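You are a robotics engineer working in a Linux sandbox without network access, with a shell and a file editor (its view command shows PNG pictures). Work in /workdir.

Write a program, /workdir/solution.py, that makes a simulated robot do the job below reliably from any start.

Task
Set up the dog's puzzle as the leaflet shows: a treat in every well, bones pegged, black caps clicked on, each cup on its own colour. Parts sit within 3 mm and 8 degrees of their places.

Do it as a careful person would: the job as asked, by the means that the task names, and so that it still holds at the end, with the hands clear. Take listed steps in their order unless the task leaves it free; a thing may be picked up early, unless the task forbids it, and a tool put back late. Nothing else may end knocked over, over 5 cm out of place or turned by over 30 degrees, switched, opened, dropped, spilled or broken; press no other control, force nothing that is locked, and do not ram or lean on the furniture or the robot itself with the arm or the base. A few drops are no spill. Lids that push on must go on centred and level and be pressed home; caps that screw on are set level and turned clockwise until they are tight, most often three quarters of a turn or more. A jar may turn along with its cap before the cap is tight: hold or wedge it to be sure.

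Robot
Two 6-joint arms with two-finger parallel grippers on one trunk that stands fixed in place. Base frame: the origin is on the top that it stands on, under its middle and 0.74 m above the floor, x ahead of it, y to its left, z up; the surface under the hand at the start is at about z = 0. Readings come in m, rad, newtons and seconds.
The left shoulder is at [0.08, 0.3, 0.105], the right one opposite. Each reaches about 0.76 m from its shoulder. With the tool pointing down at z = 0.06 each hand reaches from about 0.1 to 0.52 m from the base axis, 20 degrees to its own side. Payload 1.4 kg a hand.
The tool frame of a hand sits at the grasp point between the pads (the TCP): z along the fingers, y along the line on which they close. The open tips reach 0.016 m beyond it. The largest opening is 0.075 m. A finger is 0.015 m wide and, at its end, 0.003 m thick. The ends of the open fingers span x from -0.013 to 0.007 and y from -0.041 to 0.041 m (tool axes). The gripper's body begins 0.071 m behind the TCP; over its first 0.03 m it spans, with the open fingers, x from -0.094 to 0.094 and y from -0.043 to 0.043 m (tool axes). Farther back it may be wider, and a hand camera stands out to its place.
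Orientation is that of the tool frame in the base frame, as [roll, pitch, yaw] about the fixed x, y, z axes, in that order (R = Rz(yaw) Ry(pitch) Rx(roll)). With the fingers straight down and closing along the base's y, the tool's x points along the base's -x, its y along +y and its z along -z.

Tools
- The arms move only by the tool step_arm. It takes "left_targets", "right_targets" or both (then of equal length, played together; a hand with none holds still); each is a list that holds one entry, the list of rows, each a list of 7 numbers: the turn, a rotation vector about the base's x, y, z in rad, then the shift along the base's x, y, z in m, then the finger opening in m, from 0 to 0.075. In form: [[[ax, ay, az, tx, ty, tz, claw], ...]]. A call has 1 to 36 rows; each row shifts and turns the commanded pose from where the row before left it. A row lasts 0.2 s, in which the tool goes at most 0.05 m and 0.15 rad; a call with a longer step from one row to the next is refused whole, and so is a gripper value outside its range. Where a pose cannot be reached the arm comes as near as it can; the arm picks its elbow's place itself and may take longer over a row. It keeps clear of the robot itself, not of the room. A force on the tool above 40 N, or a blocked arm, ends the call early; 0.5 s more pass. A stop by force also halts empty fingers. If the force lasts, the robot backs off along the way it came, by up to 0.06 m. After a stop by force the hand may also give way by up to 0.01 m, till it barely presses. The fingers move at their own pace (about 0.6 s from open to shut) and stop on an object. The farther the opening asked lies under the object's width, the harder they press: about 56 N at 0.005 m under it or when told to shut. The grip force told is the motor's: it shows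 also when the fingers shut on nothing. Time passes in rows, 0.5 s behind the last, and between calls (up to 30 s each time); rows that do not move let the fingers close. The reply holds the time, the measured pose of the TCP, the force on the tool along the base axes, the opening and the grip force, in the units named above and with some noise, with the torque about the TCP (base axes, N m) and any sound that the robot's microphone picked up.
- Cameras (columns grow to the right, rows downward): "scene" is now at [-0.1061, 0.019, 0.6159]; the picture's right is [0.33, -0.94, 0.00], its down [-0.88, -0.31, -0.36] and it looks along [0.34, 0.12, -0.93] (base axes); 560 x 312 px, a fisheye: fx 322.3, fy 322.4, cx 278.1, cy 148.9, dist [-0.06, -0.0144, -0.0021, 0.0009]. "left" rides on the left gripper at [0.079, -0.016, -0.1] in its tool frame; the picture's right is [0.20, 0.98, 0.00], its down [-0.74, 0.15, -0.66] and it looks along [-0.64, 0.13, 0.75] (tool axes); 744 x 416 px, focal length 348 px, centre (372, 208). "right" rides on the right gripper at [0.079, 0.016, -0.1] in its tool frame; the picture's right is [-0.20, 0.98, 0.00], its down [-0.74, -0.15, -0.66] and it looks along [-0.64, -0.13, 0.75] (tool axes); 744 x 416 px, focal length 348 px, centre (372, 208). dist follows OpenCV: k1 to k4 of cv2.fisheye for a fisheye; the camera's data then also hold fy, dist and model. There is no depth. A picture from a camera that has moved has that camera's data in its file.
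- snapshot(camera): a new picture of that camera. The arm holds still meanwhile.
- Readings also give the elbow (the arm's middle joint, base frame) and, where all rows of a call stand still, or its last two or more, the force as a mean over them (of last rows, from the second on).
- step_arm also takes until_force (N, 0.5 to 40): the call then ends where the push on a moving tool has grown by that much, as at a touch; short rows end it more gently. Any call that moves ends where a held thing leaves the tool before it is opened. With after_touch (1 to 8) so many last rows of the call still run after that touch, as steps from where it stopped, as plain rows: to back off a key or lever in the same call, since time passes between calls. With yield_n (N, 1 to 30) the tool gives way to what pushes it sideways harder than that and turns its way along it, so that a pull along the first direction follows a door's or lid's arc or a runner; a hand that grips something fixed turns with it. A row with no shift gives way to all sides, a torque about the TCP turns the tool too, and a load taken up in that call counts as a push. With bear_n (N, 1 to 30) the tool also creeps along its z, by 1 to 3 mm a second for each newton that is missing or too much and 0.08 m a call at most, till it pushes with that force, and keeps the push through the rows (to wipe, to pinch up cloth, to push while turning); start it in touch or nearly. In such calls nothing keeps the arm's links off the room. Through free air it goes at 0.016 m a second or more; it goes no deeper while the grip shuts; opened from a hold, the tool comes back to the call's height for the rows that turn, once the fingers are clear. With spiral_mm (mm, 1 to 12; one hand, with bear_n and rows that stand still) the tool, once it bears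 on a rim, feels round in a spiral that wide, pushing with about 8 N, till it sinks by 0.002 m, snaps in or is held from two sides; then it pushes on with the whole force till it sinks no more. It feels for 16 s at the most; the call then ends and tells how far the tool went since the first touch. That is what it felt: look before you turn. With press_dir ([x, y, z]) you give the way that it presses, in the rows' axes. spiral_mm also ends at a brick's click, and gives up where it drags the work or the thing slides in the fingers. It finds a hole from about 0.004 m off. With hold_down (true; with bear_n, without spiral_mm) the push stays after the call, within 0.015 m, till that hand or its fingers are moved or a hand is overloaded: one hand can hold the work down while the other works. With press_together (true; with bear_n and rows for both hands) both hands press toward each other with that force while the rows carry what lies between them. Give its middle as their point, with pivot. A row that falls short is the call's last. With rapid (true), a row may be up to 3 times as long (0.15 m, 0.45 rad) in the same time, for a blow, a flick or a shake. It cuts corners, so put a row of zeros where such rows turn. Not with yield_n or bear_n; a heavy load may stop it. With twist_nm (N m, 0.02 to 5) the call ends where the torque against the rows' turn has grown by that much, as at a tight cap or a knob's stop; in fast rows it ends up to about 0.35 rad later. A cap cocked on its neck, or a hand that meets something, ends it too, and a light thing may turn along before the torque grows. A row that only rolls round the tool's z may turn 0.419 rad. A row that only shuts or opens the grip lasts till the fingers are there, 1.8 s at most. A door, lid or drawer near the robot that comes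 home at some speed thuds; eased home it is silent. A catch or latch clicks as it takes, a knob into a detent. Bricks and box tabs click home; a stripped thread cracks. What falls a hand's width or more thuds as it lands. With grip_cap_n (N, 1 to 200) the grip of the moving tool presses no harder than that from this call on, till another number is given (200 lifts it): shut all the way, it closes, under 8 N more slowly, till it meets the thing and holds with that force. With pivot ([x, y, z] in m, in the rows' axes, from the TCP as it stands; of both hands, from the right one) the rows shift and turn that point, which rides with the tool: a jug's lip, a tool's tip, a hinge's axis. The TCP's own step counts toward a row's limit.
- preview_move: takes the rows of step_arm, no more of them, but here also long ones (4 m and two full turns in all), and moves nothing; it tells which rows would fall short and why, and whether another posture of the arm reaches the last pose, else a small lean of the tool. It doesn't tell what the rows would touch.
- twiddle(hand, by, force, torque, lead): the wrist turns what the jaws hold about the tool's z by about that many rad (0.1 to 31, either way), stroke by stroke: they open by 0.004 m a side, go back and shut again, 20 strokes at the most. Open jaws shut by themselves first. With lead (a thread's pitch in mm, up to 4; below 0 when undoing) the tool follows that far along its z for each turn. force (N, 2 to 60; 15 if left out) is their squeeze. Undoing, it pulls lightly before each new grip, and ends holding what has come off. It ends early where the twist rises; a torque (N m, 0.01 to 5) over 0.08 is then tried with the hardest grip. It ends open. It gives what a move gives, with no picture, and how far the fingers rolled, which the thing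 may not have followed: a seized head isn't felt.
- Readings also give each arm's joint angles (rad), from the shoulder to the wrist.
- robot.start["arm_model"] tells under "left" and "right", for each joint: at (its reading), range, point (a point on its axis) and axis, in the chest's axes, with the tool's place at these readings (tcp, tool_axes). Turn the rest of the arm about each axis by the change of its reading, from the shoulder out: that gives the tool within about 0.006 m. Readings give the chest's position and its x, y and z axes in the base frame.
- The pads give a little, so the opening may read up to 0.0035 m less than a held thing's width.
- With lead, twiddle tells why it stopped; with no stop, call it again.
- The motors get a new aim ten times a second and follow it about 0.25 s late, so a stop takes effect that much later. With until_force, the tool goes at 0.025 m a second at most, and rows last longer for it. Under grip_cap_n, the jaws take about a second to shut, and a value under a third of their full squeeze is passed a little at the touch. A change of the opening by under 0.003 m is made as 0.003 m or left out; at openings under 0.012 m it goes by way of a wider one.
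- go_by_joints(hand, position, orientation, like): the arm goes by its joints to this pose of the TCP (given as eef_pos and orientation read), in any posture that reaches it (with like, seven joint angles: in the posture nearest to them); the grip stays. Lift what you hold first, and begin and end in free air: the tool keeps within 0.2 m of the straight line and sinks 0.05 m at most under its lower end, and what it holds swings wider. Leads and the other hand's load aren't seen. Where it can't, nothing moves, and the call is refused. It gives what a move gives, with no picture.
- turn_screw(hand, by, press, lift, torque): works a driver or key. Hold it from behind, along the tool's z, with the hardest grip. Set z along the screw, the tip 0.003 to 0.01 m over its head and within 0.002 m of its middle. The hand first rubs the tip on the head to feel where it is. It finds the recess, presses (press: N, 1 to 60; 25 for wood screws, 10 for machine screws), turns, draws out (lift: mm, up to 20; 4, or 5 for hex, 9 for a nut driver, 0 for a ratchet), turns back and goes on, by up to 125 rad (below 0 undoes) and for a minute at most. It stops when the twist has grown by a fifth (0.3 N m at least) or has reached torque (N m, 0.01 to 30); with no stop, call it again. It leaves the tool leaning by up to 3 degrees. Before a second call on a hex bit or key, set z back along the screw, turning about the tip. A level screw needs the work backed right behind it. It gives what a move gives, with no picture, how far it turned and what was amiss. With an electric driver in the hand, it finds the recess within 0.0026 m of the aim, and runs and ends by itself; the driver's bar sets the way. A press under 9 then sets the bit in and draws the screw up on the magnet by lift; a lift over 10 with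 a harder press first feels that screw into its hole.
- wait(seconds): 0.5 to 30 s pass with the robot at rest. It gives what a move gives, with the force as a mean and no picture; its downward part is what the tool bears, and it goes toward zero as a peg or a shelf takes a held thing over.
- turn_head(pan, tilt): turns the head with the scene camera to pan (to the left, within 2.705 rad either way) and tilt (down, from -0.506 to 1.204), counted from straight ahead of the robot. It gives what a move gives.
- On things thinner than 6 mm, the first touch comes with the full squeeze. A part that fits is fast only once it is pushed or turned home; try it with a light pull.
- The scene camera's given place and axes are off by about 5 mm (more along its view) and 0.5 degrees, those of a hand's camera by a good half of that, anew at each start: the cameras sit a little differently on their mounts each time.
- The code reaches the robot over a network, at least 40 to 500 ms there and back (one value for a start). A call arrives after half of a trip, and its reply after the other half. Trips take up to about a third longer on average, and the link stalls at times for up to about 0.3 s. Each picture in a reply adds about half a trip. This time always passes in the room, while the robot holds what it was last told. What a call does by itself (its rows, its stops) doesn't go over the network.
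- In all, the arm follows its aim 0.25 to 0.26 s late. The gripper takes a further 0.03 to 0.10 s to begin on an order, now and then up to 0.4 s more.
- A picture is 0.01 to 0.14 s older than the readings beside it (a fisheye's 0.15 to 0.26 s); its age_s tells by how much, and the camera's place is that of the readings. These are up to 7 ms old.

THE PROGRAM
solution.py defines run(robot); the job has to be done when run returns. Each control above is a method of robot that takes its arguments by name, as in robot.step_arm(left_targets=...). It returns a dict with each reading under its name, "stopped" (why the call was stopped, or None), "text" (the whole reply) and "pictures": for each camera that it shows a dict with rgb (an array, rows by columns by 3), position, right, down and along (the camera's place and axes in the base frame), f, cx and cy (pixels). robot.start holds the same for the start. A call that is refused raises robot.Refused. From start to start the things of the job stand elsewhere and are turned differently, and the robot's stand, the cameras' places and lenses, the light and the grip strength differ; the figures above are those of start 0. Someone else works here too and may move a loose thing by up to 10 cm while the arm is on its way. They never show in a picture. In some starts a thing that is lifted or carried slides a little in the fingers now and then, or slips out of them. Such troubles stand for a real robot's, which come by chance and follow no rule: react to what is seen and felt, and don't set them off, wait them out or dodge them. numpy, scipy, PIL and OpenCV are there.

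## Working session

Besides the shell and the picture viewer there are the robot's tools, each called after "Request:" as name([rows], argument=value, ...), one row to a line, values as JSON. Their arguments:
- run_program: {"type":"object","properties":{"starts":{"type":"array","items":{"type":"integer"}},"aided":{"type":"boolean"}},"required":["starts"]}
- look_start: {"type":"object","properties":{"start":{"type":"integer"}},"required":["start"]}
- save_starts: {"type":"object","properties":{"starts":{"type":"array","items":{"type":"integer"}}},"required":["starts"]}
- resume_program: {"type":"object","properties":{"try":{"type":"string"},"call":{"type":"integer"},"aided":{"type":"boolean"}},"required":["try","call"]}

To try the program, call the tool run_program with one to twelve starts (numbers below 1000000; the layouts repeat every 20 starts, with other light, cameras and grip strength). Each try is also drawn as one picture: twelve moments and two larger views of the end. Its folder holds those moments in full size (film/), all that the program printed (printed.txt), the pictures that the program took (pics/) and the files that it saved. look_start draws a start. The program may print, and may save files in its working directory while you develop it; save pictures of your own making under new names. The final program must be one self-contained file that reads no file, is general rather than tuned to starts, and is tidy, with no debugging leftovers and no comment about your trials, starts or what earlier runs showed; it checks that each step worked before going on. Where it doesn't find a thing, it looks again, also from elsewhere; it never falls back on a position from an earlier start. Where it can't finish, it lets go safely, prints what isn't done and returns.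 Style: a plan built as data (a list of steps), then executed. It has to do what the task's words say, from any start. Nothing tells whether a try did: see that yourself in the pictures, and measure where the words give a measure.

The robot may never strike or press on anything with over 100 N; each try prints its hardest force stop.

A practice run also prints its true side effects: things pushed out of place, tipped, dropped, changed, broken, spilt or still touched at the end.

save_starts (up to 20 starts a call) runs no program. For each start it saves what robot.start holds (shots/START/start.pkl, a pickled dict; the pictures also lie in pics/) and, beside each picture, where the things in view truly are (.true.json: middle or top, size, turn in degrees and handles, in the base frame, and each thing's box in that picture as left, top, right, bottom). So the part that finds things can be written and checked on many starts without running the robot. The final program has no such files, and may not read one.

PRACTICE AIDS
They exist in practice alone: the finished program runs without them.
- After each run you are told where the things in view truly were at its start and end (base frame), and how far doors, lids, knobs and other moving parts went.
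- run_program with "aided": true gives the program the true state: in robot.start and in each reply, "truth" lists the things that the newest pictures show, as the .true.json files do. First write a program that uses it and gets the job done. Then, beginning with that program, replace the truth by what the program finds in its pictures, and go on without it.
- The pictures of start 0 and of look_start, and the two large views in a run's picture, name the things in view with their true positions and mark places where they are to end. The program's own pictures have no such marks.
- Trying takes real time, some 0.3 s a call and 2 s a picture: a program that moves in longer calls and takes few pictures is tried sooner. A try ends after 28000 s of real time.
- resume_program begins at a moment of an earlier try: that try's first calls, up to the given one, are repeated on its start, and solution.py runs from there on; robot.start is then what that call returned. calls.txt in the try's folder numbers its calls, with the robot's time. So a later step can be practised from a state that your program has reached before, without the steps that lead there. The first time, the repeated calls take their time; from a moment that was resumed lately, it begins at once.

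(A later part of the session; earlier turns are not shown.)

```bash
cd /workdir; cat src/bb_shapes.py src/c_arm.py
```

```text
# ----------------------------------------------------------------------------------- the parts

class Shape:
    """A solid made of lofts (stacks of closed rings), with round marks on its faces."""
    VOXEL = 0.0005
    STRIDES = np.array([0.0015, 0.003, 0.005, 0.008, 0.012, 0.017, 0.023, 0.03])

    def __init__(self, colour, lofts, marks=(), glossy=False, spacing=0.0014):
        self.colour = colour
        self.corners = np.vstack([loft.reshape(-1, 3) for loft in lofts])
        self.low, self.high = self.corners.min(0), self.corners.max(0)
        edges = [part for loft in lofts for part in self.loft_edges(loft, spacing)]
        for centre, radius, inner in marks:
            facing = np.tile(Z * np.sign(centre[2] - self.low[2] - 0.001), (24, 1))
            edges.append(np.hstack([circle(centre, radius, 24, inner, colour), facing, -facing]))
        self.edges = np.vstack(edges)
        self.rim = glossy & (self.edges[:, 16] == 1)
        self.crease = self.rim | (np.abs(dot(self.edges[:, 11:14], self.edges[:, 14:])) < 0.3)
        self.solid = np.zeros(self.voxel(self.high)[::-1] + 2, np.uint8)
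        for loft, layer in product(lofts, range(len(self.solid))):
            z, heights = self.low[2] + (layer - 1) * self.VOXEL, loft[:, 0, 2]
            if heights[0] <= z <= heights[-1]:
                ring = np.array([np.interp(z, heights, v) for v in loft.reshape(len(loft), -1).T]).reshape(-1, 3)
                cv2.fillPoly(self.solid[layer], [np.int32(self.voxel(ring)[:, :2])], 1)
        self.solid = binary_erosion(self.solid, iterations=2)

    def voxel(self, points):
        return np.round((points - self.low) / self.VOXEL).astype(int) + 1

    def loft_edges(self, loft, spacing):
        ahead = np.roll(loft, -1, 1)
        sides = unit(np.cross(ahead[:-1] - loft[:-1], loft[1:] - loft[:-1]))
        faces = np.concatenate([[0 * loft[0] - Z], sides, [0 * loft[0] + Z]])
        for edges in ((loft, ahead, faces[:-1], faces[1:]), (loft[:-1], loft[1:], np.roll(sides, 1, 1), sides)):
            starts, ends, a, b = (v.reshape(-1, 3) for v in edges)
            counts = np.diff(np.round(np.cumsum(norm(ends - starts)) / spacing), prepend=0).astype(int)
            i = np.repeat(np.arange(len(counts)), counts)
            parts = np.concatenate([(np.arange(n) + 0.5) / n for n in counts])[:, None]
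            samples = edge(starts[i] + (ends - starts)[i] * parts, unit(ends - starts)[i], unit(a + b)[i], self.colour)
            yield np.hstack([samples, a[i], b[i]])

    def __call__(self, eye):
        """The outline as seen from an eye: silhouettes, sharp creases and marks."""
        rays = eye - self.edges[:, :3]
        a, b = dot(rays, self.edges[:, 11:14]) > 0, dot(rays, self.edges[:, 14:]) > 0
        chosen = (a != b) | (a & self.crease)
        samples = self.edges[chosen, :11]
        samples[(a & b & self.rim)[chosen], 9] = COLOUR_INDEX["any"]
        samples[(a & b)[chosen], 10] = COLOUR_INDEX[self.colour]
        cells = self.voxel(samples[:, None, :3] + unit(rays[chosen])[:, None] * self.STRIDES[:, None])
        x, y, z = np.moveaxis(np.clip(cells, 0, np.array(self.solid.shape[::-1]) - 1), -1, 0)
        return samples[~self.solid[z, y, x].any(1)]


def turned(*profile, facets=40):
    """The loft of a round solid from its (radius, height) profile in mm."""
    return np.array([r * level(np.arange(facets) * 2 * np.pi / facets) + Z * z for r, z in profile]) / 1000


def bone_plate(half_width=15.35, lobe=(10.0, 48.7, 12.0), tab=(42.4, 10.6), thickness=7.0):
    across, along, radius = lobe
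    arc = np.linspace(-np.arccos((half_width - across) / radius), np.arccos(-across / radius), 22)
    quarter = [across, along, 0] + radius * level(arc)
    half = np.vstack([quarter, quarter[-2::-1] * [-1, 1, 1], [[-half_width, tab[1], 0], [-tab[0], tab[1], 0]]])
    ring = np.vstack([half, half[::-1] * [1, -1, 1]])
    return np.array([ring - Z * 12, ring + Z * (thickness - 12)]) / 1000


@dataclass(eq=False)
class Kind:
    """A kind of part. Its frame sits in the middle of its height, with z up its axis."""
    name: str
    shape: Shape
    width: float            # across the place where it is gripped
    floor: float            # how far down its axis the fingertips go, gripping from above
    waist: float            # where on its axis it is gripped from the side
    squeeze: float          # N
    bulk: list              # drums that hold it (centre, radius, half height), the gripped one first
    round: bool = True
    reversible: bool = False

    @property
    def half(self):
        return self.shape.high[2]


TAB_HOLE = np.array([-0.032, 0.0, -0.005])
TREAT = Kind("treat", Shape("tan", [turned((9.8, -9), (11, -7.8), (11, 7.8), (9.8, 9))],
                            [(Z * z, 0.006, "marrow") for z in (-0.009, 0.009)]),
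             0.022, -0.003, 0.0, 6.0, [(Z * 0, 0.011, 0.009)], reversible=True)
BONE = Kind("bone", Shape("white", [bone_plate(), turned((11.9, -5), (11.9, 12))],
                          [(Z * 0.012, 0.0053, "dark"), (TAB_HOLE, 0.0044, "dark")]),
            0.024, -0.002, 0.004, 25.0,
            [(Z * 0.0035, 0.012, 0.0085), (TAB_HOLE - Z * 0.0035, 0.014, 0.0035)]
            + [(Y * y - Z * 0.0085, 0.023 if abs(y) > 0.04 else 0.018, 0.0035) for y in (-0.047, -0.02, 0, 0.02, 0.047)],
            round=False)
CAP = Kind("cap", Shape("black", [turned((10.7, -9), (11.5, -8.2), (11.5, 7), (10.9, 8.4), (9.5, 9))],
                        [(Z * -0.009, 0.0052, "black")]),
           0.023, -0.005, 0.0, 40.0, [(Z * 0, 0.0115, 0.009)])
PEG = Kind("peg", Shape("orange", [turned((3.2, -19), (3.8, -18.4), (3.8, -2), (6.8, -1.99), (8.9, 0.2), (8.9, 15.9),
                                          (8, 18.1), (5.8, 19))]),
           0.018, 0.003, 0.008, 25.0, [(Z * 0.008, 0.009, 0.011), (Z * -0.011, 0.004, 0.008)])
CUPS = {colour: Kind(f"{colour} cup", Shape(colour, [turned((22, -21), (22, -10.2), (18.2, -2.5), (16.1, 19.5), (14.8, 21), facets=56)],
                                           glossy=True),
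                     0.035, 0.003, 0.009, 12.0, [(Z * 0.009, 0.018, 0.012), (Z * -0.012, 0.022, 0.009)])
        for colour in CUP_COLOURS}
KIT = {TREAT: 8, BONE: 2, CAP: 2, PEG: 2, **{cup: 1 for cup in CUPS.values()}}


@dataclass(eq=False)
class Part:
    kind: Kind
    pose: tuple
    score: float = 0.0
    doubt: float = 0.008    # how far off the pose may be

    @property
    def tilt(self):
        return angle_between(self.pose[1][:, 2], Z)

    def columns(self):
        """Upright columns (x, y, radius, top, firmness) that hold the part. A spot that may be a shadow isn't firm."""
        firm = self.doubt < 0.006 or self.score > 0.5 and self.kind not in (TREAT, CAP)
        up, flat = abs(np.cos(self.tilt)), np.sin(self.tilt)
        return [[*centre[:2], min(radius + half * flat, np.hypot(radius, half)) + self.doubt / 2,
                 centre[2] + half * up + radius * flat, firm]
                for middle, radius, half in self.kind.bulk for centre in [carry(self.pose, middle)]]


def resting(kind, place, axes):
    """The pose of a part that has these axes and whose lowest point is at the place's height."""
    return place - Z * (kind.shape.corners @ axes[2]).min(), axes


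def lying(kind, yaw):
    """The axes of a part on its side, with its top toward yaw."""
    return about_z(yaw) @ about_y(np.pi / 2 - {PEG: 0.33}.get(kind, 0.0) + 0.11 * (kind in CUPS.values()))


# ----------------------------------------------------------------------------------- the arms

class Trouble(Exception):
    """A step went wrong in a way that another look and another try may mend."""


class NoWay(Trouble):
    """An arm can't get somewhere; it hasn't moved."""


class Calibration:
    """Where an arm's tool truly is, from its readings.

    The unknowns are the joints' zero errors, their sag under gravity, the hand camera's mount,
    and how far the board lies from where it is taken to be.
    """
    ZERO, SAG, MOUNT, STAND = slice(0, 6), slice(6, 12), slice(12, 18), slice(18, 21)
    USUAL = np.concatenate([np.zeros(6), [0, 0.0012, 0.003, 0.008, 0.012, 0], np.zeros(9)])
    PRIOR = spread(*[0.03] * 6, 1e-5, 0.001, 0.003, 0.008, 0.015, 0.005, *[0.003] * 3, *[0.005] * 3, 0.008, 0.008, 0.0008)
    SCATTER = np.diag([0.0004] * 3 + [0.0015] * 3) ** 2

    def __init__(self, hand):
        self.hand = hand
        self.values = self.USUAL.copy()
        self.information = self.PRIOR
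        self.sightings = []
        self.mount_seen = []

    @property
    def mount(self):
        return nudged(CAMERA_MOUNT[self.hand], self.values[self.MOUNT])

    def joint_errors(self, q):
        return self.values[self.ZERO] + self.values[self.SAG] * gravity_torques(self.hand, q)

    def tool(self, q):
        return shifted(forward(self.hand, q + self.joint_errors(q)), self.values[self.STAND])

    def joints(self, pose):
        """The readings at which the tool truly has this pose."""
        q = solve_joints(self.hand, shifted(pose, -self.values[self.STAND]))
        return q - self.joint_errors(q - self.values[self.ZERO])

    def slopes(self, q):
        """How the camera's pose changes with each unknown."""
        by_joint = jacobian(self.hand, q, self.mount[0])
        return np.hstack([by_joint, by_joint * gravity_torques(self.hand, q), np.kron(np.eye(2), self.tool(q)[1]), np.eye(6, 3)])

    def update(self):
        for _ in range(3):
            lhs, rhs = self.PRIOR.copy(), self.PRIOR @ (self.USUAL - self.values)
            for mount, doubt in self.mount_seen:
                weight = np.linalg.inv(doubt)
                lhs[self.MOUNT, self.MOUNT] += weight
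                rhs[self.MOUNT] += weight @ difference(mount, self.mount)
            for q, camera, doubt in self.sightings:
                miss = difference(camera, chain(self.tool(q), self.mount))
                rows, weight = self.slopes(q), np.linalg.inv(doubt + self.SCATTER)
                weight /= (1 + miss @ weight @ miss / 40) ** (len(self.sightings) > 5)
                lhs += rows.T @ weight @ rows
                rhs += rows.T @ weight @ miss
            self.values = self.values + np.linalg.solve(lhs, rhs)
            self.information = lhs


class Arm:
    """Moves one arm to true poses. Friction leaves each joint behind its aim, so the aim leads."""
    LIMIT_MARGIN = 0.04

    def __init__(self, robot, hand):
        self.robot, self.hand = robot, hand
        self.calibration = Calibration(hand)
        self.lead = np.array([[-0.009, -0.022, -0.019, -0.014, -0.012, -0.011],
                              [0.009, 0.017, 0.013, 0.012, 0.013, 0.011]])
        self.opening = FULL_GAP
        self.held = None
        self.heard = ""
        self.adrift = False     # whether a push or a stop has left the aim unknown
        self.read(robot.start)
        self.aim = self.q.copy()

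    def read(self, reply):
        axes = Rotation.from_euler("xyz", reply[f"{self.hand}_orientation"]).as_matrix()
        q = solve_joints(self.hand, (np.array(reply[f"{self.hand}_eef_pos"]), axes))
        self.q = np.delete(reply[f"{self.hand}_joint angles"], 2) if np.isnan(q).any() else q
        self.gap = reply[f"{self.hand}_finger_gap"]
        self.force = np.array(reply[f"{self.hand}_force"])  #D
        self.heard += str(reply.get("heard", ""))
        self.reply = reply

    @property
    def pose(self):
        return self.calibration.tool(self.q)

    def joints(self, pose, spare=0.0):
        """The readings for a true pose, or None where it is out of reach."""
        q = self.calibration.joints(pose)
        return q if joint_margins(q).min() > self.LIMIT_MARGIN + spare else None

    def play(self, rows, **options):
        """Plays rows of a shift and a turn each."""
        for first in range(0, len(rows), 36):
            call = [[float(v) for v in (*row[3:], *row[:3], self.opening)] for row in rows[first:first + 36]]
            self.read(self.robot.step_arm(**{f"{self.hand}_targets": [call]}, **options))
            if self.reply["stopped"] or "out of reach" in self.reply["text"]:
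                self.adrift = True
                raise Trouble(f"the {self.hand} arm stopped: {self.reply['stopped'] or 'out of reach'}")

    def send(self, aims):
        """Plays joint aims, one a row."""
        poses = [forward(self.hand, q) for q in [self.aim, *aims]]
        rows = []
        for a, b in zip(poses, poses[1:]):
            step = difference(b, a)
            pieces = int(np.ceil(max(norm(step[:3]) / 0.048, norm(step[3:]) / 0.145, 1e-9)))
            rows += [step / pieces] * pieces
        self.play(rows)
        self.aim = np.array(aims[-1])

    def follow(self, path):
        """Goes through joint readings, one a row, and leaves each aim where friction holds the joint best."""
        start, aim, at, aims = self.q, self.aim, self.q, []
        sense, travel = np.zeros(6), np.zeros(6)
        needed = np.ptp([start, *path], axis=0) > 0.0015
        for q in path:
            moves = needed & (np.abs(q - at) > 0.0008)
            new_sense = np.where(moves, np.sign(q - at), sense)
            travel = np.where(new_sense == sense, travel, 0) + moves * np.abs(q - at)
            sense = new_sense
            lead = np.where(sense > 0, self.lead[1], self.lead[0])
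            if not aims:
                aims.append(np.where(moves, at + 0.7 * lead, aim))
            aim = np.where(moves, q + lead, aim)
            at = np.where(moves, q, at)
            aims.append(aim)
        self.send(aims + [aim] * 4 + [at + self.lead.mean(0)])
        for j in np.flatnonzero(travel > 0.0008):
            side = int(sense[j] > 0)
            lead = np.clip((aim[j] - self.q[j]) * sense[j], 0.002, 0.045) * sense[j]
            self.lead[side, j] += 0.6 * (lead - self.lead[side, j])

    def sweep(self, stops):
        """Goes by its joints through the stops, easing in and out."""
        stops = np.array([self.q, *stops])
        lengths = [max(norm(difference(forward(self.hand, a), forward(self.hand, b))[:3]) / 0.035,
                       np.abs(a - b).max() / 0.11, 1e-3) for a, b in zip(stops, stops[1:])]
        marks = np.concatenate([[0], np.cumsum(lengths)])
        count = int(np.ceil(marks[-1])) + 2
        pace = np.minimum(np.minimum(np.arange(count) + 0.7, np.arange(count)[::-1] + 0.4), 2)
        at = np.cumsum(pace) / pace.sum() * marks[-1]
        self.follow(np.stack([np.interp(at, marks, stops[:, j]) for j in range(6)], 1))

    def slide(self, pose, pace=0.008):
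        """Goes in a straight line to a true pose, at pace metres a row."""
        start = self.pose
        step = difference(pose, start)
        count = int(np.ceil(max(norm(step[:3]) / pace, norm(step[3:]) / 0.08, 1e-9)))
        path = [self.calibration.joints(nudged(start, step * part)) for part in np.arange(1, count + 1) / count]
        if joint_margins(np.array(path)).min() < 0.02:
            raise Trouble(f"a pose is out of the {self.hand} arm's reach")
        self.follow(path)

    def settle(self, pose, point=PAD, within=0.0005):
        """Slides to a true pose, and trims the joints that best bring a point of the tool home."""
        weights = np.array([1, 1, 0.6, 0.07, 0.07, 0.05])
        if norm(difference(pose, self.pose) * weights) > 0.002:
            self.slide(pose)
        for _ in range(3):
            miss = difference(chain(pose, (point, np.eye(3))), chain(self.pose, (point, np.eye(3)))) * weights
            log('   settle', miss[:3] / weights[:3] * 1000, np.degrees(miss[3:] / weights[3:]))  #D
            slopes, options = jacobian(self.hand, self.q, point) * weights[:, None], []
            for chosen in np.array(list(product((0, 1), repeat=6))):
                change = np.linalg.lstsq(slopes * chosen, miss, rcond=1e-3)[0]
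                scatter = norm(slopes.T) * chosen * (0.0016 + 0.1 * np.abs(change))
                options.append((norm(np.append(miss - slopes @ change, scatter)), change))
            left, change = min(options, key=lambda option: option[0])
            if norm(miss) < within or left > 0.9 * norm(miss):
                return
            self.follow([self.q + change])

    def as_read(self, shift):
        """A true shift of the tool, as the readings would tell it."""
        slopes = jacobian(self.hand, self.q + self.calibration.joint_errors(self.q))
        return jacobian(self.hand, self.q) @ np.linalg.solve(slopes, np.append(shift, np.zeros(3)))

    def bear(self, force, rows, sideways=np.zeros(3), **options):
        """Lets the tool creep straight down till it pushes with the force."""
        self.adrift = True
        try:
            self.play([self.as_read(sideways) / rows] * rows, bear_n=force, press_dir=self.as_read(-Z)[:3].tolist(), **options)
        except Trouble as trouble:
            log('   bear:', trouble)  #D
            if "spiral_mm" not in options:
                raise
        log('   bear', force, options, self.force, self.reply['text'].split('head pan, tilt')[1].split('\n', 1)[1:])  #D

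    def rise(self, height):
        """Goes straight up. If the aim is unknown, it is then set afresh."""
        if not self.adrift:
            return self.slide(shifted(self.pose, Z * height))
        goal = self.pose[0][2] + height
        with suppress(Trouble):
            for _ in range(3):
                left = goal - self.pose[0][2]
                if left > 0.006:
                    rows = int(left / 0.008) + 2
                    self.play([self.as_read(Z * (left + 0.006)) / rows] * rows)
        self.aim = self.q + self.lead.mean(0)
        position, axes = forward(self.hand, self.aim)
        self.read(self.robot.go_by_joints(hand=self.hand, position=position.tolist(),
                                          orientation=Rotation.from_matrix(axes).as_euler("xyz").tolist(),
                                          like=list(self.reply[f"{self.hand}_joint angles"])))
        self.adrift = False
        log('   resync', 'short %.1f' % ((goal - self.pose[0][2]) * 1000), self.lead.ravel() * 1000)  #D

    def set_fingers(self, opening, rows=3, **options):
        self.opening = float(np.clip(opening, 0, FULL_GAP))
        self.play([np.zeros(6)] * rows, **options)

    def look(self):
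        picture = self.robot.snapshot(camera=self.hand)["pictures"][self.hand]
        view = View(picture, chain(self.pose, self.calibration.mount))
        hide_fingers(view, self.pose, self.gap)
        return view

    def fit_mount(self, view):
        """Learns the camera's mount from where the empty fingers show in a view."""
        own = copy(view)
        own.pose, own.hidden = self.calibration.mount, np.zeros_like(view.hidden)
        fit = fit_outline([own], finger_outline(self.gap), ORIGIN, spread(*[0.004] * 3, *[0.005] * 3), (12, 8, 5, 3, 2))
        if fit.score > 0.35:
            self.calibration.mount_seen.append(camera_seen(own, fit, ORIGIN))
            self.calibration.update()
        return fit
```

```bash
cd /workdir; cat src/d_survey.py src/e_room.py
```

```text
# ------------------------------------------------------------------------------ looking around

CELL = 0.002
MAP_X, MAP_Y = np.arange(0.66, -0.07, -CELL), np.arange(0.8, -0.8, -CELL)
MAP = np.stack([*np.meshgrid(MAP_X, MAP_Y, indexing="ij"), np.zeros((len(MAP_X), len(MAP_Y)))], -1)
BALL = unit(np.array([p for p in product((-1, 0, 1), repeat=3) if any(p)], float))


def map_point(column, row, height=0.0):
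    return np.array([MAP_X[0] - CELL * row, MAP_Y[0] - CELL * column, height])


def map_cell(point):
    """The row and the column of a point."""
    return tuple(np.clip(np.round(([MAP_X[0], MAP_Y[0]] - point[:2]) / CELL).astype(int), 0, np.array(MAP.shape[:2]) - 1))


def disc(cells):
    return cv2.getStructuringElement(cv2.MORPH_ELLIPSE, (cells, cells))


def smooth(image, metres):
    return cv2.GaussianBlur(image, (0, 0), metres / CELL)


def opened(mask, cells):
    return cv2.morphologyEx(np.uint8(mask), cv2.MORPH_OPEN, disc(cells)) > 0


def grown(mask, cells):
    return cv2.dilate(np.uint8(mask), disc(cells)) > 0


def blobs(mask):
    """The connected parts of a mask as arrays of (column, row), the largest first."""
    _, labels = cv2.connectedComponents(np.uint8(mask))
    rows, columns = np.nonzero(labels)
    order = np.argsort(labels[rows, columns], kind="stable")
    cuts = np.flatnonzero(np.diff(labels[rows, columns][order])) + 1
    parts = np.split(np.stack([columns, rows], 1)[order], cuts)
    return sorted((part for part in parts if len(part)), key=len, reverse=True)


def from_above(view, height):
    """The picture laid out on a level plane, and which cells of that map the view shows."""
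    pixels = view.project(MAP + Z * height)
    ahead = (MAP + Z * height - view.pose[0]) @ view.pose[1][:, 2] > 0.02
    return sample(view.rgb, pixels), view.shows(pixels, border=1) & ahead


def hide_arm(view, hand, q):
    pose, points, _ = links(hand, q)
    base, shoulder, elbow, wrist, palm, _ = points
    bend = elbow + 0.06 * unit(np.cross(np.cross(wrist - elbow, shoulder - elbow), -(wrist - elbow)))
    for a, b in [(base * [1, 1, 0], shoulder), (shoulder, elbow), (elbow, bend), (bend, wrist), (wrist, palm),
                 (palm, carry(pose, [-0.044, 0, -0.09]))]:
        for part in np.linspace(0, 0.75, 4):
            view.hide(np.vstack([a + (b - a) * t + 0.05 * BALL for t in (part, part + 0.25)]))
    view.hide(carry(pose, list(product((-0.1, 0.11), (-0.055, 0.055), (-0.13, -0.06)))))
    view.hide(carry(pose, [*product((-0.06, 0.02), (-0.07, 0.07), [-0.06]), *product((-0.02, 0.02), (-0.055, 0.055), [0.03])]))


def level_pose(pose, height):
    return np.append(pose[0][:2], height), about_z(heading(pose[1][:, 0]))


def turned_in_view(view, pose, shift, roll=0.0):
    """The pose at which a thing shows shifted by some pixels, and rolled about the line of sight."""
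    sight = pose[0] - view.pose[0]
    target = view.on_plane(view.project(pose[0]) + shift, pose[0][2]) - view.pose[0]
    rotation = swing(sight, target) @ turn(roll * unit(sight))
    return view.pose[0] + rotation @ sight, rotation @ pose[1]


def find_board(view):
    """The board's rough pose and the colours of its rings, or None."""
    rgb, seen = from_above(view, BOARD_TOP)
    blue = blobs(opened(seen & (likeness(to_hsv(rgb), "blue") > 0.5), 3))
    if not blue or len(blue[0]) * CELL**2 < 1.5 * BOARD_HALF.prod():
        return None
    corners = np.array([map_point(*c, BOARD_TOP) for c in cv2.boxPoints(cv2.minAreaRect(np.float32(blue[0])))])
    short = min(corners[1] - corners[0], corners[2] - corners[1], key=norm)
    annulus = np.vstack([r * level(np.arange(16) * np.pi / 8) for r in (0.017, 0.022)])
    options = []
    for yaw in (heading(short), heading(-short)):
        pose = corners.mean(0), about_z(yaw)
        hsv = sample(view.hsv, view.project(carry(pose, np.array(RINGS)[:, None] + annulus)))
        match = np.array([likeness(hsv, colour).mean(1) for colour in CUP_COLOURS])
        order = max(permutations(range(4)), key=lambda p: match[p, range(4)].sum())
        options.append((match[order, range(4)].sum(), pose, [CUP_COLOURS[i] for i in order]))
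    return max(options, key=lambda option: option[0])[1:]


def fit_board(view, outline, pose, information, span, rolls=(0.0,)):
    """Fits the board, which may show up to span pixels off."""
    options = []
    for roll in rolls:
        shifts, scores = search_shifts(view, outline, turned_in_view(view, pose, 0, roll), span, max(2.0, span / 24))
        options.append((scores.max(), turned_in_view(view, pose, shifts[scores.argmax()], roll)))
    start = max(options, key=lambda option: option[0])[1]
    reaches = (12, 8, 5, 3, 2, 2) if view.fisheye is None else (4, 3, 2, 2)
    return fit_outline([view], outline, start, information, reaches, prior=pose)


def filled(cells):
    """The mask of the hull of some map cells."""
    return cv2.fillConvexPoly(np.zeros(MAP.shape[:2], np.uint8), cv2.convexHull(np.int32(cells)), 1) > 0


def within(box, points, margin=0.0):
    """Which points lie over a box (pose, half sizes)."""
    return (np.abs(carry(inverse(box[0]), points))[..., :2] < box[1][:2] + margin).all(-1)


def board_box(board):
    return shifted(board, -Z * BOARD_TOP / 2), np.append(BOARD_HALF, BOARD_TOP / 2)


class Table:
    """What stays on the table: the mat, the leaflet and other clutter, read from head camera views."""
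    CLUTTER_HEIGHT, LEAFLET_LEAN = 0.1, 0.38

    def __init__(self, views, board):
        rgb, seen = from_above(views[0], MAT_TOP / 2)
        for view in views[1:]:
            other, also = from_above(view, MAT_TOP / 2)
            rgb, seen = np.where(seen[..., None], rgb, other), seen | also
        hsv = to_hsv(smooth(rgb, 0.002))
        wood, grey, white = (seen & (likeness(hsv, colour) > 0.5) for colour in ("wood", "mat", "white"))
        self.top = filled(np.vstack([b for b in blobs(opened(wood, 9)) if len(b) > 6000]))
        trunk = TRUNK.distances(MAP.reshape(-1, 3) + Z * 0.03, floor=-1)
        self.trunk = trunk.reshape(seen.shape) < 0.004
        self.mat = self.fit_mat(grown(opened(grey, 7), 5) & grown(opened(wood, 5), 5) & ~grown(self.trunk, 15), board)
        logs = np.log(smooth(rgb, 0.002) + 12)
        grain = np.abs(logs - smooth(logs, 0.008))
        tint = np.abs((logs - smooth(logs, 0.008)) @ [1, -1, 0])
        odd = (np.abs((hsv[..., 0] - np.median(hsv[wood, 0]) + 180) % 360 - 180) > 7.5) | (hsv[..., 1] < 0.16)
        odd |= (grain[..., 1] > 0.13) | (smooth(tint, 0.003) > 0.035)
        odd &= self.top & seen & ~within(self.mat, MAP, 0.004) & ~grown(self.trunk, 15)
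        free = views[0].seen_from(views[0].pose)
        for kind, pose, score in spot_large_parts(free, self.top, self.mat, CUPS.values(), False):
            if score > 0.6:
                free.hide(carry(pose, kind.shape.corners), margin=2)
        odd &= from_above(free, MAT_TOP / 2)[1] | ~from_above(views[0], MAT_TOP / 2)[1]
        self.boxes, self.columns, self.clutter = [self.mat], [], np.zeros_like(seen)
        for cells in blobs(opened(smooth(np.float32(odd), 0.007) > 0.5, 19)):
            if len(cells) * CELL**2 > 0.005:
                self.add_clutter(cells, white[cells[:, 1], cells[:, 0]].mean() > 0.5)

    @staticmethod
    def fit_mat(border, board):
        """The rectangle round the board whose sides pass through most of the border cells."""
        local, options = carry(inverse(board), MAP[border]), []
        for yaw in np.arange(-0.3, 0.3, 0.004):
            sides, votes = [], 0
            for axis, sign in product((0, 1), (-1, 1)):
                counts, bounds = np.histogram(sign * local @ about_z(yaw)[:, axis], np.arange(BOARD_HALF[axis], 0.55, CELL))
                counts = np.convolve(counts, [1, 2, 2, 2, 1], "same")
                sides.append(sign * (bounds[counts.argmax()] + CELL / 2))
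                votes += counts.max()
            options.append((votes, yaw, np.reshape(sides, (2, 2))))
        _, yaw, sides = max(options, key=lambda option: option[0])
        axes = board[1] @ about_z(yaw)
        return (board[0] * [1, 1, 0] + axes[:, :2] @ sides.mean(1), axes), np.append(np.ptp(sides, axis=1) / 2, MAT_TOP)

    def add_clutter(self, cells, is_white):
        mask = filled(cells)
        self.clutter |= mask
        local = carry(inverse(self.mat[0]), MAP[cells[:, 1], cells[:, 0]])
        near = np.percentile(local[:, 0], 1)
        foot = local[local[:, 0] < near + 0.04, 1]
        if is_white and near > 0.1 and np.ptp(foot) > 0.2:
            half = np.array([0.08, np.ptp(foot) / 2 + 0.005, 0.3])
            axes = self.mat[0][1] @ about_y(self.LEAFLET_LEAN)
            middle = carry(self.mat[0], [near, (foot.min() + foot.max()) / 2, 0])
            self.boxes.append(((middle + axes @ (half * [1, 0, 0.9]), axes), half))
        else:
            depth = cv2.distanceTransform(np.uint8(mask), cv2.DIST_L2, 3)[::8, ::8] * CELL
            for point, inward in zip(MAP[::8, ::8][depth > 0.005], depth[depth > 0.005]):
                self.columns.append([*point[:2], 0.011, min(0.025 + 2.2 * inward, self.CLUTTER_HEIGHT), True])

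    def heights(self, point, board, margin=0.0):
        """The heights of the surfaces that may lie under a point known to within the margin."""
        found = []
        for box, height in ((board_box(board), BOARD_TOP), (self.mat, MAT_TOP)):
            if within(box, point, margin):
                found.append(height)
            if within(box, point, -margin):
                return found
        return found + [0.0]


def standing_out(channel, size, radius, spare=1):
    """By how much each spot of a map exceeds its surroundings all round, but for some spare directions."""
    steps = np.round(level(np.arange(12) * np.pi / 6)[:, :2] * radius / CELL).astype(int)
    around = np.array([np.roll(blurred, step, (0, 1)) for blurred in [smooth(channel, 0.003)] for step in steps])
    return np.maximum(smooth(channel, size) - np.sort(around, axis=0)[-1 - spare], 0)


def spot_small_parts(view, allowed):
    """Treats by their red core or pale body, caps as dark spots, pegs as orange ones: (kind, point, score)."""
    rgb, seen = from_above(view, 0.024)
    red, green, blue = np.log(np.moveaxis(rgb, -1, 0) + 12)
    middle, wide = to_hsv(smooth(rgb, 0.003)), to_hsv(smooth(rgb, 0.006))
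    pale = np.minimum(green, green - 2 * (0.4 - red + blue))
    core = standing_out(red - green, 0.002, 0.01) * likeness(wide, "warm")
    body = standing_out(pale, 0.005, 0.023) * likeness(wide, "warm")
    orange = standing_out(red - (green + blue) / 2, 0.005, 0.022, 2) * likeness(middle, "orange")
    evidence = {TREAT: core / 0.2 + body / 0.5 - np.maximum(orange - 0.3, 0) * 8,
                CAP: standing_out(-np.maximum.reduce([red, green, blue]), 0.005, 0.025) * likeness(middle, "black") / 0.5,
                PEG: orange / 0.45}
    for kind, score in evidence.items():
        peaks = (score >= cv2.dilate(score, disc(15))) & (score > 0.12) & allowed & ~grown(~seen, 7)
        for row, column in np.argwhere(peaks):
            yield kind, map_point(column, row, 0.024), np.tanh(score[row, column])


def attitudes(kind, fallen):
    """Ways in which a part may rest on a level surface."""
    if not kind.round:
        return [about_z(a) @ about_y(flip) for a in np.arange(24) * np.pi / 12 for flip in (0, np.pi)[:1 + fallen]]
    sides = [lying(kind, a) for a in np.arange(6 if kind.reversible else 12) * np.pi / 6]
    return [np.eye(3)] + (sides + [about_y(np.pi)][kind.reversible:] if fallen else [])


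def seeds(cells, area):
    """The middle of a patch and, if it is larger than one part, points spread over it."""
    found = [cells.mean(0)]
    for _ in range(min(int(1.5 * len(cells) * CELL**2 / area), 8) if len(cells) * CELL**2 > area else 0):
        far = cells[norm(cells[:, None] - np.array(found)).min(1).argmax()]
        found.append(cells[norm(cells - far) * CELL < 0.8 * np.sqrt(area)].mean(0))
    return [map_point(*seed, MAT_TOP) for seed in found]


def spot_large_parts(view, allowed, mat, kinds, fallen):
    """Cups and bones, by their outline at patches of their colour: (kind, pose, score)."""
    rgb, seen = from_above(view, 0.024)
    hsv = to_hsv(rgb)
    pale = min(1.4 * np.median(hsv[within(mat, MAP) & seen, 2]), 0.85)
    for kind in kinds:
        coloured = (likeness(hsv, kind.shape.colour) > 0.5) & (hsv[..., 2] > pale * (kind is BONE))
        for cells in blobs(opened(allowed & seen & coloured, 9))[:5]:
            for centre in seeds(cells, 0.007 if kind is BONE else 0.0035):
                span, options = norm(view.project(centre + 0.026 * X) - view.project(centre)), []
                for axes in attitudes(kind, fallen):
                    pose = resting(kind, centre, axes)
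                    shifts, scores = search_shifts(view, kind.shape, pose, span, span / 8)
                    position = view.on_plane(view.project(pose[0]) + shifts[scores.argmax()], pose[0][2])
                    options.append((kind, (position, axes), scores.max()))
                for _, pose, _ in sorted(options, key=lambda option: -option[2])[:3]:
                    pose = fit_outline([view], kind.shape, pose, spread(0.01, 0.01, 0.001, 0.01, 0.01, 0.2), (4, 3, 2)).pose
                    options.append((kind, pose, search_shifts(view, kind.shape, pose, 0)[1][0]))
                yield max(options, key=lambda option: option[2])


def overlap(a, b):
    """Whether two parts are too near each other to be both there."""
    return norm((a.pose[0] - b.pose[0])[:2]) < 0.4 * (a.kind.width + b.kind.width) + 0.024 * (a.kind is b.kind is BONE)


def spot_parts(view, table, board, seated, untouched):
    """Everything in a view that may be a loose part. Once parts have been handled, they may have fallen anywhere."""
    allowed = ~grown(~table.top, 25) & ~table.trunk & grown(~table.clutter, 5)
    if untouched:
        allowed &= ~within(board_box(board), MAP, -0.004)
    found = [(kind, (point - Z * 0.004, np.eye(3)), score) for kind, point, score in spot_small_parts(view, allowed)]
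    found += spot_large_parts(view, allowed & ~table.clutter, table.mat, [BONE, *CUPS.values()], not untouched)
    fringe, parts = grown(table.clutter, 9), []
    for kind, pose, score in sorted(found, key=lambda spot: -spot[2]):
        pixel = view.project(pose[0])
        ground = max(table.heights(pose[0], board)[0], MAT_TOP * within(table.mat, pose[0], 0.015))
        part = Part(kind, (view.on_plane(pixel, resting(kind, Z * ground, pose[1])[0][2]), pose[1]), score)
        if fringe[map_cell(view.on_plane(pixel, MAT_TOP / 2))] and kind not in CUPS.values():
            part.score *= 0.4
        is_ring = kind not in (TREAT, PEG) and norm(carry(board, RINGS) - view.on_plane(pixel, BOARD_TOP)).min() < RING_RADIUS
        if not is_ring and not any(overlap(part, other) for other in parts if other.kind is kind):
            parts.append(part)
    free = view.seen_from(view.pose)
    for part in seated:
        free.hide(carry(part.pose, part.kind.shape.corners), margin=1)
    parts = [part for part in parts if free.shows(view.project(part.pose[0]), border=1)]
    for kind in (*CUPS.values(), PEG, BONE, TREAT, CAP):
        missing = KIT[kind] - sum(part.kind is kind for part in seated)
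        for part in sorted((part for part in parts if part.kind is kind), key=lambda part: -part.score):
            if not free.shows(view.project(part.pose[0]), border=1):
                part.score *= 0.3
            elif missing <= 0:
                part.score = 0.4 + (part.score - 0.4) * (0.1 if part.score > 0.4 else 1)
            elif part.score > 0.45:
                missing -= 1
                free.hide(carry(part.pose, kind.shape.corners), margin=1)
    return [part for part in parts if part.score > 0.15]


# --------------------------------------------------------------------------------- looking closely

def refined(view, kind, pose, loose=0.0):
    """Fits a resting part; a loose one may lie higher or lower, and lean more."""
    lean = 0.03 + 0.3 * loose
    prior = spread(0.01, 0.01, 0.001 + 0.004 * loose, lean, lean, 0.2)
    fit = fit_outline([view], kind.shape, pose, prior, (5, 3, 2, 2))
    axes = axes_along(fit.pose[1][:, 2]) if kind.round else fit.pose[1]
    return Part(kind, (fit.pose[0], axes), fit.score * min(1, fit.count / 40))


def measure(view, guess, span, table, board):
    """The best fit of a part that lies within span of the guess, in any way in which it may rest."""
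    kind, centre = guess.kind, guess.pose[0]
    pixel, reach = view.project(centre), span * view.focal[0] / norm(centre - view.pose[0])

    def placed(axes, ground):
        height = resting(kind, Z * ground, axes)[0][2]
        shifts, scores = search_shifts(view, kind.shape, (view.on_plane(pixel, height), axes), reach, max(2.5, reach / 12))
        return scores.max(), (view.on_plane(pixel + shifts[scores.argmax()], height), axes)

    def fitted(pose, loose):
        part = refined(view, kind, pose, loose)
        lowest = carry(part.pose, kind.shape.corners)[:, 2].min()
        afloat = min(abs(lowest - height) for height in table.heights(part.pose[0], board, 0.005 + kind.width * loose))
        part.score -= 0.08 * loose + 0.15 * (afloat > 0.004)
        return part

    def best_of(ways, count, loose):
        options = sorted((placed(axes, ground) for axes, ground in ways), key=lambda option: -option[0])
        return [fitted(pose, loose) for _, pose in options[:count]]

    grounds = table.heights(centre, board, span + kind.width / 2)
    parts = best_of(product(attitudes(kind, True), grounds), 7, 0.0)
    if guess.doubt < 0.004:
        parts += best_of([(guess.pose[1], carry(guess.pose, kind.shape.corners)[:, 2].min())], 1, float(guess.tilt > 0.1))
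    if len(grounds) > 1 or grounds[0] == BOARD_TOP:
        base = np.eye(3) if kind.round else max(parts, key=lambda part: part.score).pose[1]
        leaning = [turn(level(a) * lean) @ base for a in np.arange(8) * np.pi / 4 for lean in ((0.25, 0.5) if kind.round else (0.12, 0.25))]
        parts += best_of(product(leaning, grounds), 5, 1.0)
    log('   options', *['%.2f t%d z%d' % (p.score, np.degrees(p.tilt), p.pose[0][2] * 1000) for p in parts])  #D
    return max(parts, key=lambda part: part.score)


def well_is_filled(view, seat, rim):
    """Whether a well shows the warm colour of a treat's top, which may lie in deep shade."""
    points = carry(seat, np.vstack([r * level(np.arange(16) * np.pi / 8) for r in (0.002, 0.004, 0.006, 0.008)]) + Z * TREAT.half)
    rays = view.pose[0] - points
    mouth = points + rays * (rim - points[:, 2:]) / rays[:, 2:]
    pixels = view.project(points[norm((mouth - seat[0])[:, :2]) < WELL_RADIUS - 0.002])
    pixels = pixels[view.shows(pixels)]
    if len(pixels) < 8:
        return False
    red, _, blue = sample(view.rgb, pixels).T + 6
    log('   well', len(pixels), np.percentile(red / blue, [10, 25, 50, 90]).round(2).tolist(), int(red.mean()))  #D
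    return np.percentile(red / blue, 25) > 1.3


def measure_held(view, mount, part):
    """The fit of a held part in the tool's frame."""
    view = view.seen_from(mount)
    shifts, scores = search_shifts(view, part.kind.shape, part.pose, 24)
    shift = shifts[(scores * (1 - norm(shifts) / 150)).argmax()]
    start = part.pose[0] + view.pose[1][:, :2] @ shift * norm(part.pose[0] - mount[0]) / view.focal[0]
    fit = fit_outline([view], part.kind.shape, (start, part.pose[1]), spread(0.002, 0.0005, 0.0015, 0.04, 0.1, 0.06),
                      (6, 4, 3, 2, 2), prior=part.pose)
    return Part(part.kind, fit.pose, fit.score)


# ------------------------------------------------------------------------------- keeping clear

def strewn(corners, spacing):
    """Points along a chain of corners."""
    corners = np.array(corners, float)
    return np.vstack([np.linspace(a, b, int(norm(b - a) / spacing) + 2) for a, b in zip(corners, corners[1:])])


SHADOW_ROOM = 0.004     # the least room that is reckoned round a thing which may not be there
FAR_TIP, FAR_KINK = BACK_TIP * [0, 1, 1] - X * 0.0079, BACK_KINK * [0, 1, 1] - X * 0.029
FINGER_POINTS = np.vstack([strewn(edge, 0.008) for edge in (
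    [PAD_ROOT_NEAR, PAD_TIP_NEAR, PAD_TIP_FAR, PAD_ROOT_FAR],
    [BACK_HEEL, BACK_ROOT, BACK_KINK, BACK_TIP, FAR_TIP, FAR_KINK, BACK_ROOT - X * 0.058, BACK_HEEL - X * 0.065],
    [(BACK_TIP + FAR_TIP) / 2, (BACK_KINK + FAR_KINK) / 2, BACK_ROOT - X * 0.03])])
BODY_POINTS = np.array([*product(np.linspace(-0.094, 0.01, 6), np.linspace(-0.06, 0.06, 6), [-0.071]),
                        *product((-0.096, -0.044, 0.012), (-0.06, 0.0, 0.06), [-0.1]),
                        *product((0.062, 0.096), (-0.032, 0.0, 0.032), (-0.087, -0.122)),
                        *product((-0.09, 0.03), (-0.04, 0.04), (-0.16, -0.2))])


def hand_points(gap):
    return np.vstack([on_finger(FINGER_POINTS, 1, gap), on_finger(FINGER_POINTS, -1, gap), BODY_POINTS])


def to_segment(points, a, b):
    along = np.clip((points - a) @ (b - a) / ((b - a) @ (b - a)), 0, 1)
    return norm(points - a - along[..., None] * (b - a))


def outside(*excesses):
    """Distance to a solid from how far a point lies beyond each of its bounds; below 0 inside."""
    return np.sqrt(sum(np.maximum(e, 0) ** 2 for e in excesses)) + np.minimum(np.maximum.reduce(excesses), 0)


@dataclass
class Room:
    """What stands in the way: columns (as of a part), boxes (pose, half sizes) and rods (a, b, radius)."""
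    columns: np.ndarray
    boxes: list
    rods: list

    def distances(self, points, floor=0.0):
        nearest = points[:, 2] - floor
        for pose, half in self.boxes:
            nearest = np.minimum(nearest, outside(*(np.abs(carry(inverse(pose), points)) - half).T))
        for a, b, radius in self.rods:
            nearest = np.minimum(nearest, to_segment(points, a, b) - radius)
        reach = 0.04 + self.columns[:, 2:3]
        near = self.columns[((self.columns[:, :2] + reach > points[:, :2].min(0))
                             & (self.columns[:, :2] - reach < points[:, :2].max(0))).all(1)]
        low = points[:, 2] < near[:, 3].max(initial=-1) + 0.04
        if low.any():
            x, y, z = points[low].T[:, :, None]
            gaps = outside(np.hypot(x - near[:, 0], y - near[:, 1]) - near[:, 2], z - near[:, 3])
            gaps = np.where(near[:, 4], gaps, np.maximum(gaps, SHADOW_ROOM))
            nearest[low] = np.minimum(nearest[low], gaps.min(1))
        return nearest


TRUNK = Room(np.zeros((0, 5)), [((arm_base(hand) * [1, 1, 0], np.eye(3)), np.array([0.033, 0.105, 0.053])) for hand in SIDE],
             [(np.zeros(3), Z * 0.01, 0.055), (Z * 0.05, np.array([-0.128, 0.0, 0.5]), 0.035)]
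             + [(arm_base(hand) * [1, 1, 0], arm_base(hand), 0.04) for hand in SIDE])


def room_to_spare(room, arm, q, points):
    """The distances from points of the tool to the room, and to the robot as its own readings place it."""
    read_pose, joints, _ = links(arm.hand, q)
    own = carry(read_pose, points)
    return np.minimum.reduce([room.distances(carry(arm.calibration.tool(q), points)), TRUNK.distances(own, floor=-1),
                              to_segment(own, joints[1], joints[2]) - 0.047])
```

```bash
cd /workdir; cat src/f_moves.py
```

```text
# --------------------------------------------------------------------------- grasps and routes

FINGER_PLAY = 0.012
RISE = 0.04


class Grasps:
    """The ways to grip a kind: tool poses in the part's frame, by grasp and by spin round its axis."""
    SOFT_MARGINS = np.array([0.3, 0.3, 0.5, 0.25, 0.3, 0.35])

    def __init__(self, kind):
        options = []
        for pitch in np.radians(range(-140, 141, 10) if kind.round else range(-20, 41, 10)):
            axes = tool_axes(0, pitch)
            drop = max(axes[2] @ (PAD - corner) for corner in (PAD_TIP_NEAR, PAD_TIP_FAR))
            height = kind.floor + drop if abs(pitch) < 1.7 else kind.waist
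            options.append((Z * height - axes @ PAD, axes, kind.width, 0.4 * min(abs(pitch - 0.15), 1.0) ** 2))
        for side in (1, -1) if kind in (TREAT, CAP) else ():
            axes = about_x(side * np.pi / 2)
            options.append((-axes @ PAD, axes, 2 * kind.half, 0.2))
        points, axes, widths, costs = map(np.array, zip(*options))
        spins = np.array([about_z(a) for a in np.arange(24) * np.pi / 12])
        self.points, self.axes = np.einsum("sij,gj->gsi", spins, points), spins @ axes[:, None]
        self.widths, self.costs = widths, costs
        if not kind.round:
            self.points, self.axes = self.points.reshape(-1, 1, 3), self.axes.reshape(-1, 1, 3, 3)
            self.widths, self.costs = widths.repeat(24), costs.repeat(24)

    def strains(self, arm, pose, rise):
        """How awkward each grasp and spin is for the arm, at the part and above it; inf if out of reach."""
        points, axes = carry(pose, self.points), pose[1] @ self.axes
        lean = np.arccos(np.clip(-axes[..., 2, 2], -1, 1))
        cost = np.where(lean < 1.1, 0.5 * lean**2 + 6 * axes[..., 2, 1] ** 2, np.inf)
        values = arm.calibration.values
        for up in (0, rise):
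            q = solve_joints(arm.hand, (points + Z * up - values[Calibration.STAND], axes)) - values[Calibration.ZERO]
            margins = joint_margins(q)
            cost += np.where(margins.min(-1) > 0.09, (np.maximum(1 - margins / self.SOFT_MARGINS, 0) ** 2).sum(-1), np.inf)
            cost += 0.04 * np.nan_to_num(q[..., 5]) ** 2
        if norm(arm.pose[0] - pose[0]) < 0.08 and arm.held is None:
            cost -= 0.4 * (np.einsum("...ij,ij", axes, arm.pose[1]) > 1 + 2 * np.cos(0.3))
        return cost


GRASPS = {kind: Grasps(kind) for kind in KIT}


def backed_off(tool, distance):
    """The tool pose moved away from a part, halfway between straight up and back along the fingers."""
    return shifted(tool, unit(Z - tool[1][:, 2]) * distance)


def crowding(arm, room, tool, gap, rise):
    """How tight the room is for the open hand at a pose and on its way there; inf if too tight."""
    points, cost = hand_points(gap), 0.0
    is_finger = points[:, 2] > -0.03
    for pose in (tool, shifted(tool, Z * 0.005), backed_off(tool, RISE / 2), backed_off(tool, RISE), shifted(tool, Z * rise)):
        q = arm.joints(pose)
        if q is None:
            return np.inf
        spare = room_to_spare(room, arm, q, points)
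        fingers, body = spare[is_finger].min(), spare[~is_finger].min()
        if fingers < 0.0015 or body < SHADOW_ROOM:
            return np.inf
        cost = max(cost, 4 * max(1 - fingers / 0.008, 0) ** 2 * (pose is not tool) + 2.5 * max(1 - body / 0.022, 0) ** 2)
    return cost


class Station:
    """A pose at which a part is to be taken or left, and how well each grasp does there."""

    def __init__(self, kind, pose, room, rise=RISE, step=None):
        self.grasps, self.pose, self.room, self.rise, self.step = GRASPS[kind], pose, room, rise, step
        self.known = {}

    def strains(self, arm):
        if arm not in self.known:
            self.known[arm] = self.grasps.strains(arm, self.pose, self.rise)
        return self.known[arm]

    def hold(self, arm, grasp):
        """The cost and the tool pose of the best spin."""
        if (arm, grasp) not in self.known:
            best, strains = (np.inf, None), self.strains(arm)[grasp]
            for spin in np.argsort(strains):
                if strains[spin] >= best[0]:
                    break
                tool = chain(self.pose, (self.grasps.points[grasp, spin], self.grasps.axes[grasp, spin]))
                cost = strains[spin] + crowding(arm, self.room, tool, self.grasps.widths[grasp] + FINGER_PLAY, self.rise)
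                best = min(best, (cost, tool), key=lambda option: option[0])
            self.known[arm, grasp] = best
        return self.known[arm, grasp]


@dataclass
class Move:
    """Taking a part at one station and leaving it at another."""
    cost: float = np.inf
    arm: Arm = None
    grasp: int = 0
    source: Station = None
    goal: Station = None

    @property
    def take(self):
        return self.source.hold(self.arm, self.grasp)[1]

    @property
    def leave(self):
        return self.goal.hold(self.arm, self.grasp)[1]

    @property
    def width(self):
        return self.source.grasps.widths[self.grasp]


def cheapest(moves):
    return min(moves, key=lambda move: move.cost, default=Move())


def least_strains(arm, source, goal):
    return source.strains(arm).min(1) + goal.strains(arm).min(1) + source.grasps.costs


def best_move(arms, source, goal):
    best = Move()
    for arm in arms:
        bounds = least_strains(arm, source, goal)
        for grasp in np.argsort(bounds):
            if bounds[grasp] >= best.cost:
                break
            cost = source.grasps.costs[grasp] + source.hold(arm, grasp)[0]
            if cost < best.cost:
                best = cheapest([best, Move(cost + goal.hold(arm, grasp)[0], arm, grasp, source, goal)])
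    return best


def best_relay(arms, sources, stopovers, goal):
    """The first of the best two moves by way of a stopover, with the cost of both."""
    def bound(a, b):
        return min(least_strains(arm, a, b).min() for arm in arms)

    options = sorted(((bound(source, stop) + bound(stop, goal) + toll, toll, source, stop)
                      for source in sources for stop, toll in stopovers), key=lambda option: option[0])
    best = Move()
    for least, toll, source, stop in options[:40]:
        if least >= best.cost - 0.3:
            break
        first = best_move(arms, source, stop)
        if first.cost < best.cost:
            first.cost += best_move(arms, stop, goal).cost + toll
            best = cheapest([best, first])
    return best


def tucked(arm, bearing, radius=0.27, height=0.2, lean=0.33):
    """The joints with the hand drawn in and up; the bearing counts outward from straight ahead."""
    yaw = bearing * SIDE[arm.hand]
    return arm.joints((arm_base(arm.hand) * [1, 1, 0] + level(yaw) * radius + Z * height, tool_axes(yaw, lean)))


def ways_out(arm, q):
    """Chains of stops that lead up and away from a posture."""
    position, axes = arm.calibration.tool(q)
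    across = level(heading(position - arm_base(arm.hand)) - np.pi / 2)
    raised = (arm.joints((position + Z * 0.05, turn(across * lean) @ axes), 0.05) for lean in np.arange(0, 0.7, 0.1))
    raised = [stop for stop in raised if stop is not None][:1]
    bearing = max(-q[0], -1.4)
    tucks = [tucked(arm, bearing), tucked(arm, bearing, 0.35, 0.23, 0.7)]
    return [[], raised] + [way + [tuck] for tuck in tucks if tuck is not None for way in ([], raised)]


def route(arm, goal, room, points):
    """The stops of a short way to the goal's joints that keeps the tool's points well clear."""
    def spare(q):
        return room_to_spare(room, arm, q, points).min()

    def leg(a, b):
        key = a.tobytes() + b.tobytes()
        if key not in legs:
            length = np.abs(a - b) @ [0.3, 0.3, 0.3, 0.2, 0.15, 0.08]
            spares = np.array([spare(q) for q in np.linspace(a, b, int(length / 0.02) + 3)[1:]])
            legs[key] = (length + 0.03 + 0.5 * (np.maximum(1 - spares / 0.03, 0) ** 2).sum()
                         + 100 * (spares.min() < least))
        return legs[key]

    def cost(stops):
        return sum(map(leg, [arm.q] + stops, stops))

    legs, least = {}, min(0.008, spare(arm.q) - 0.002, spare(goal) - 0.002)
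    best = [goal]
    if cost(best) > 0.25:
        best = min((out + back[::-1] + [goal] for out in ways_out(arm, arm.q) for back in ways_out(arm, goal)), key=cost)
    if cost(best) > 100:
        raise NoWay(f"the {arm.hand} arm has no free way")
    return best
```

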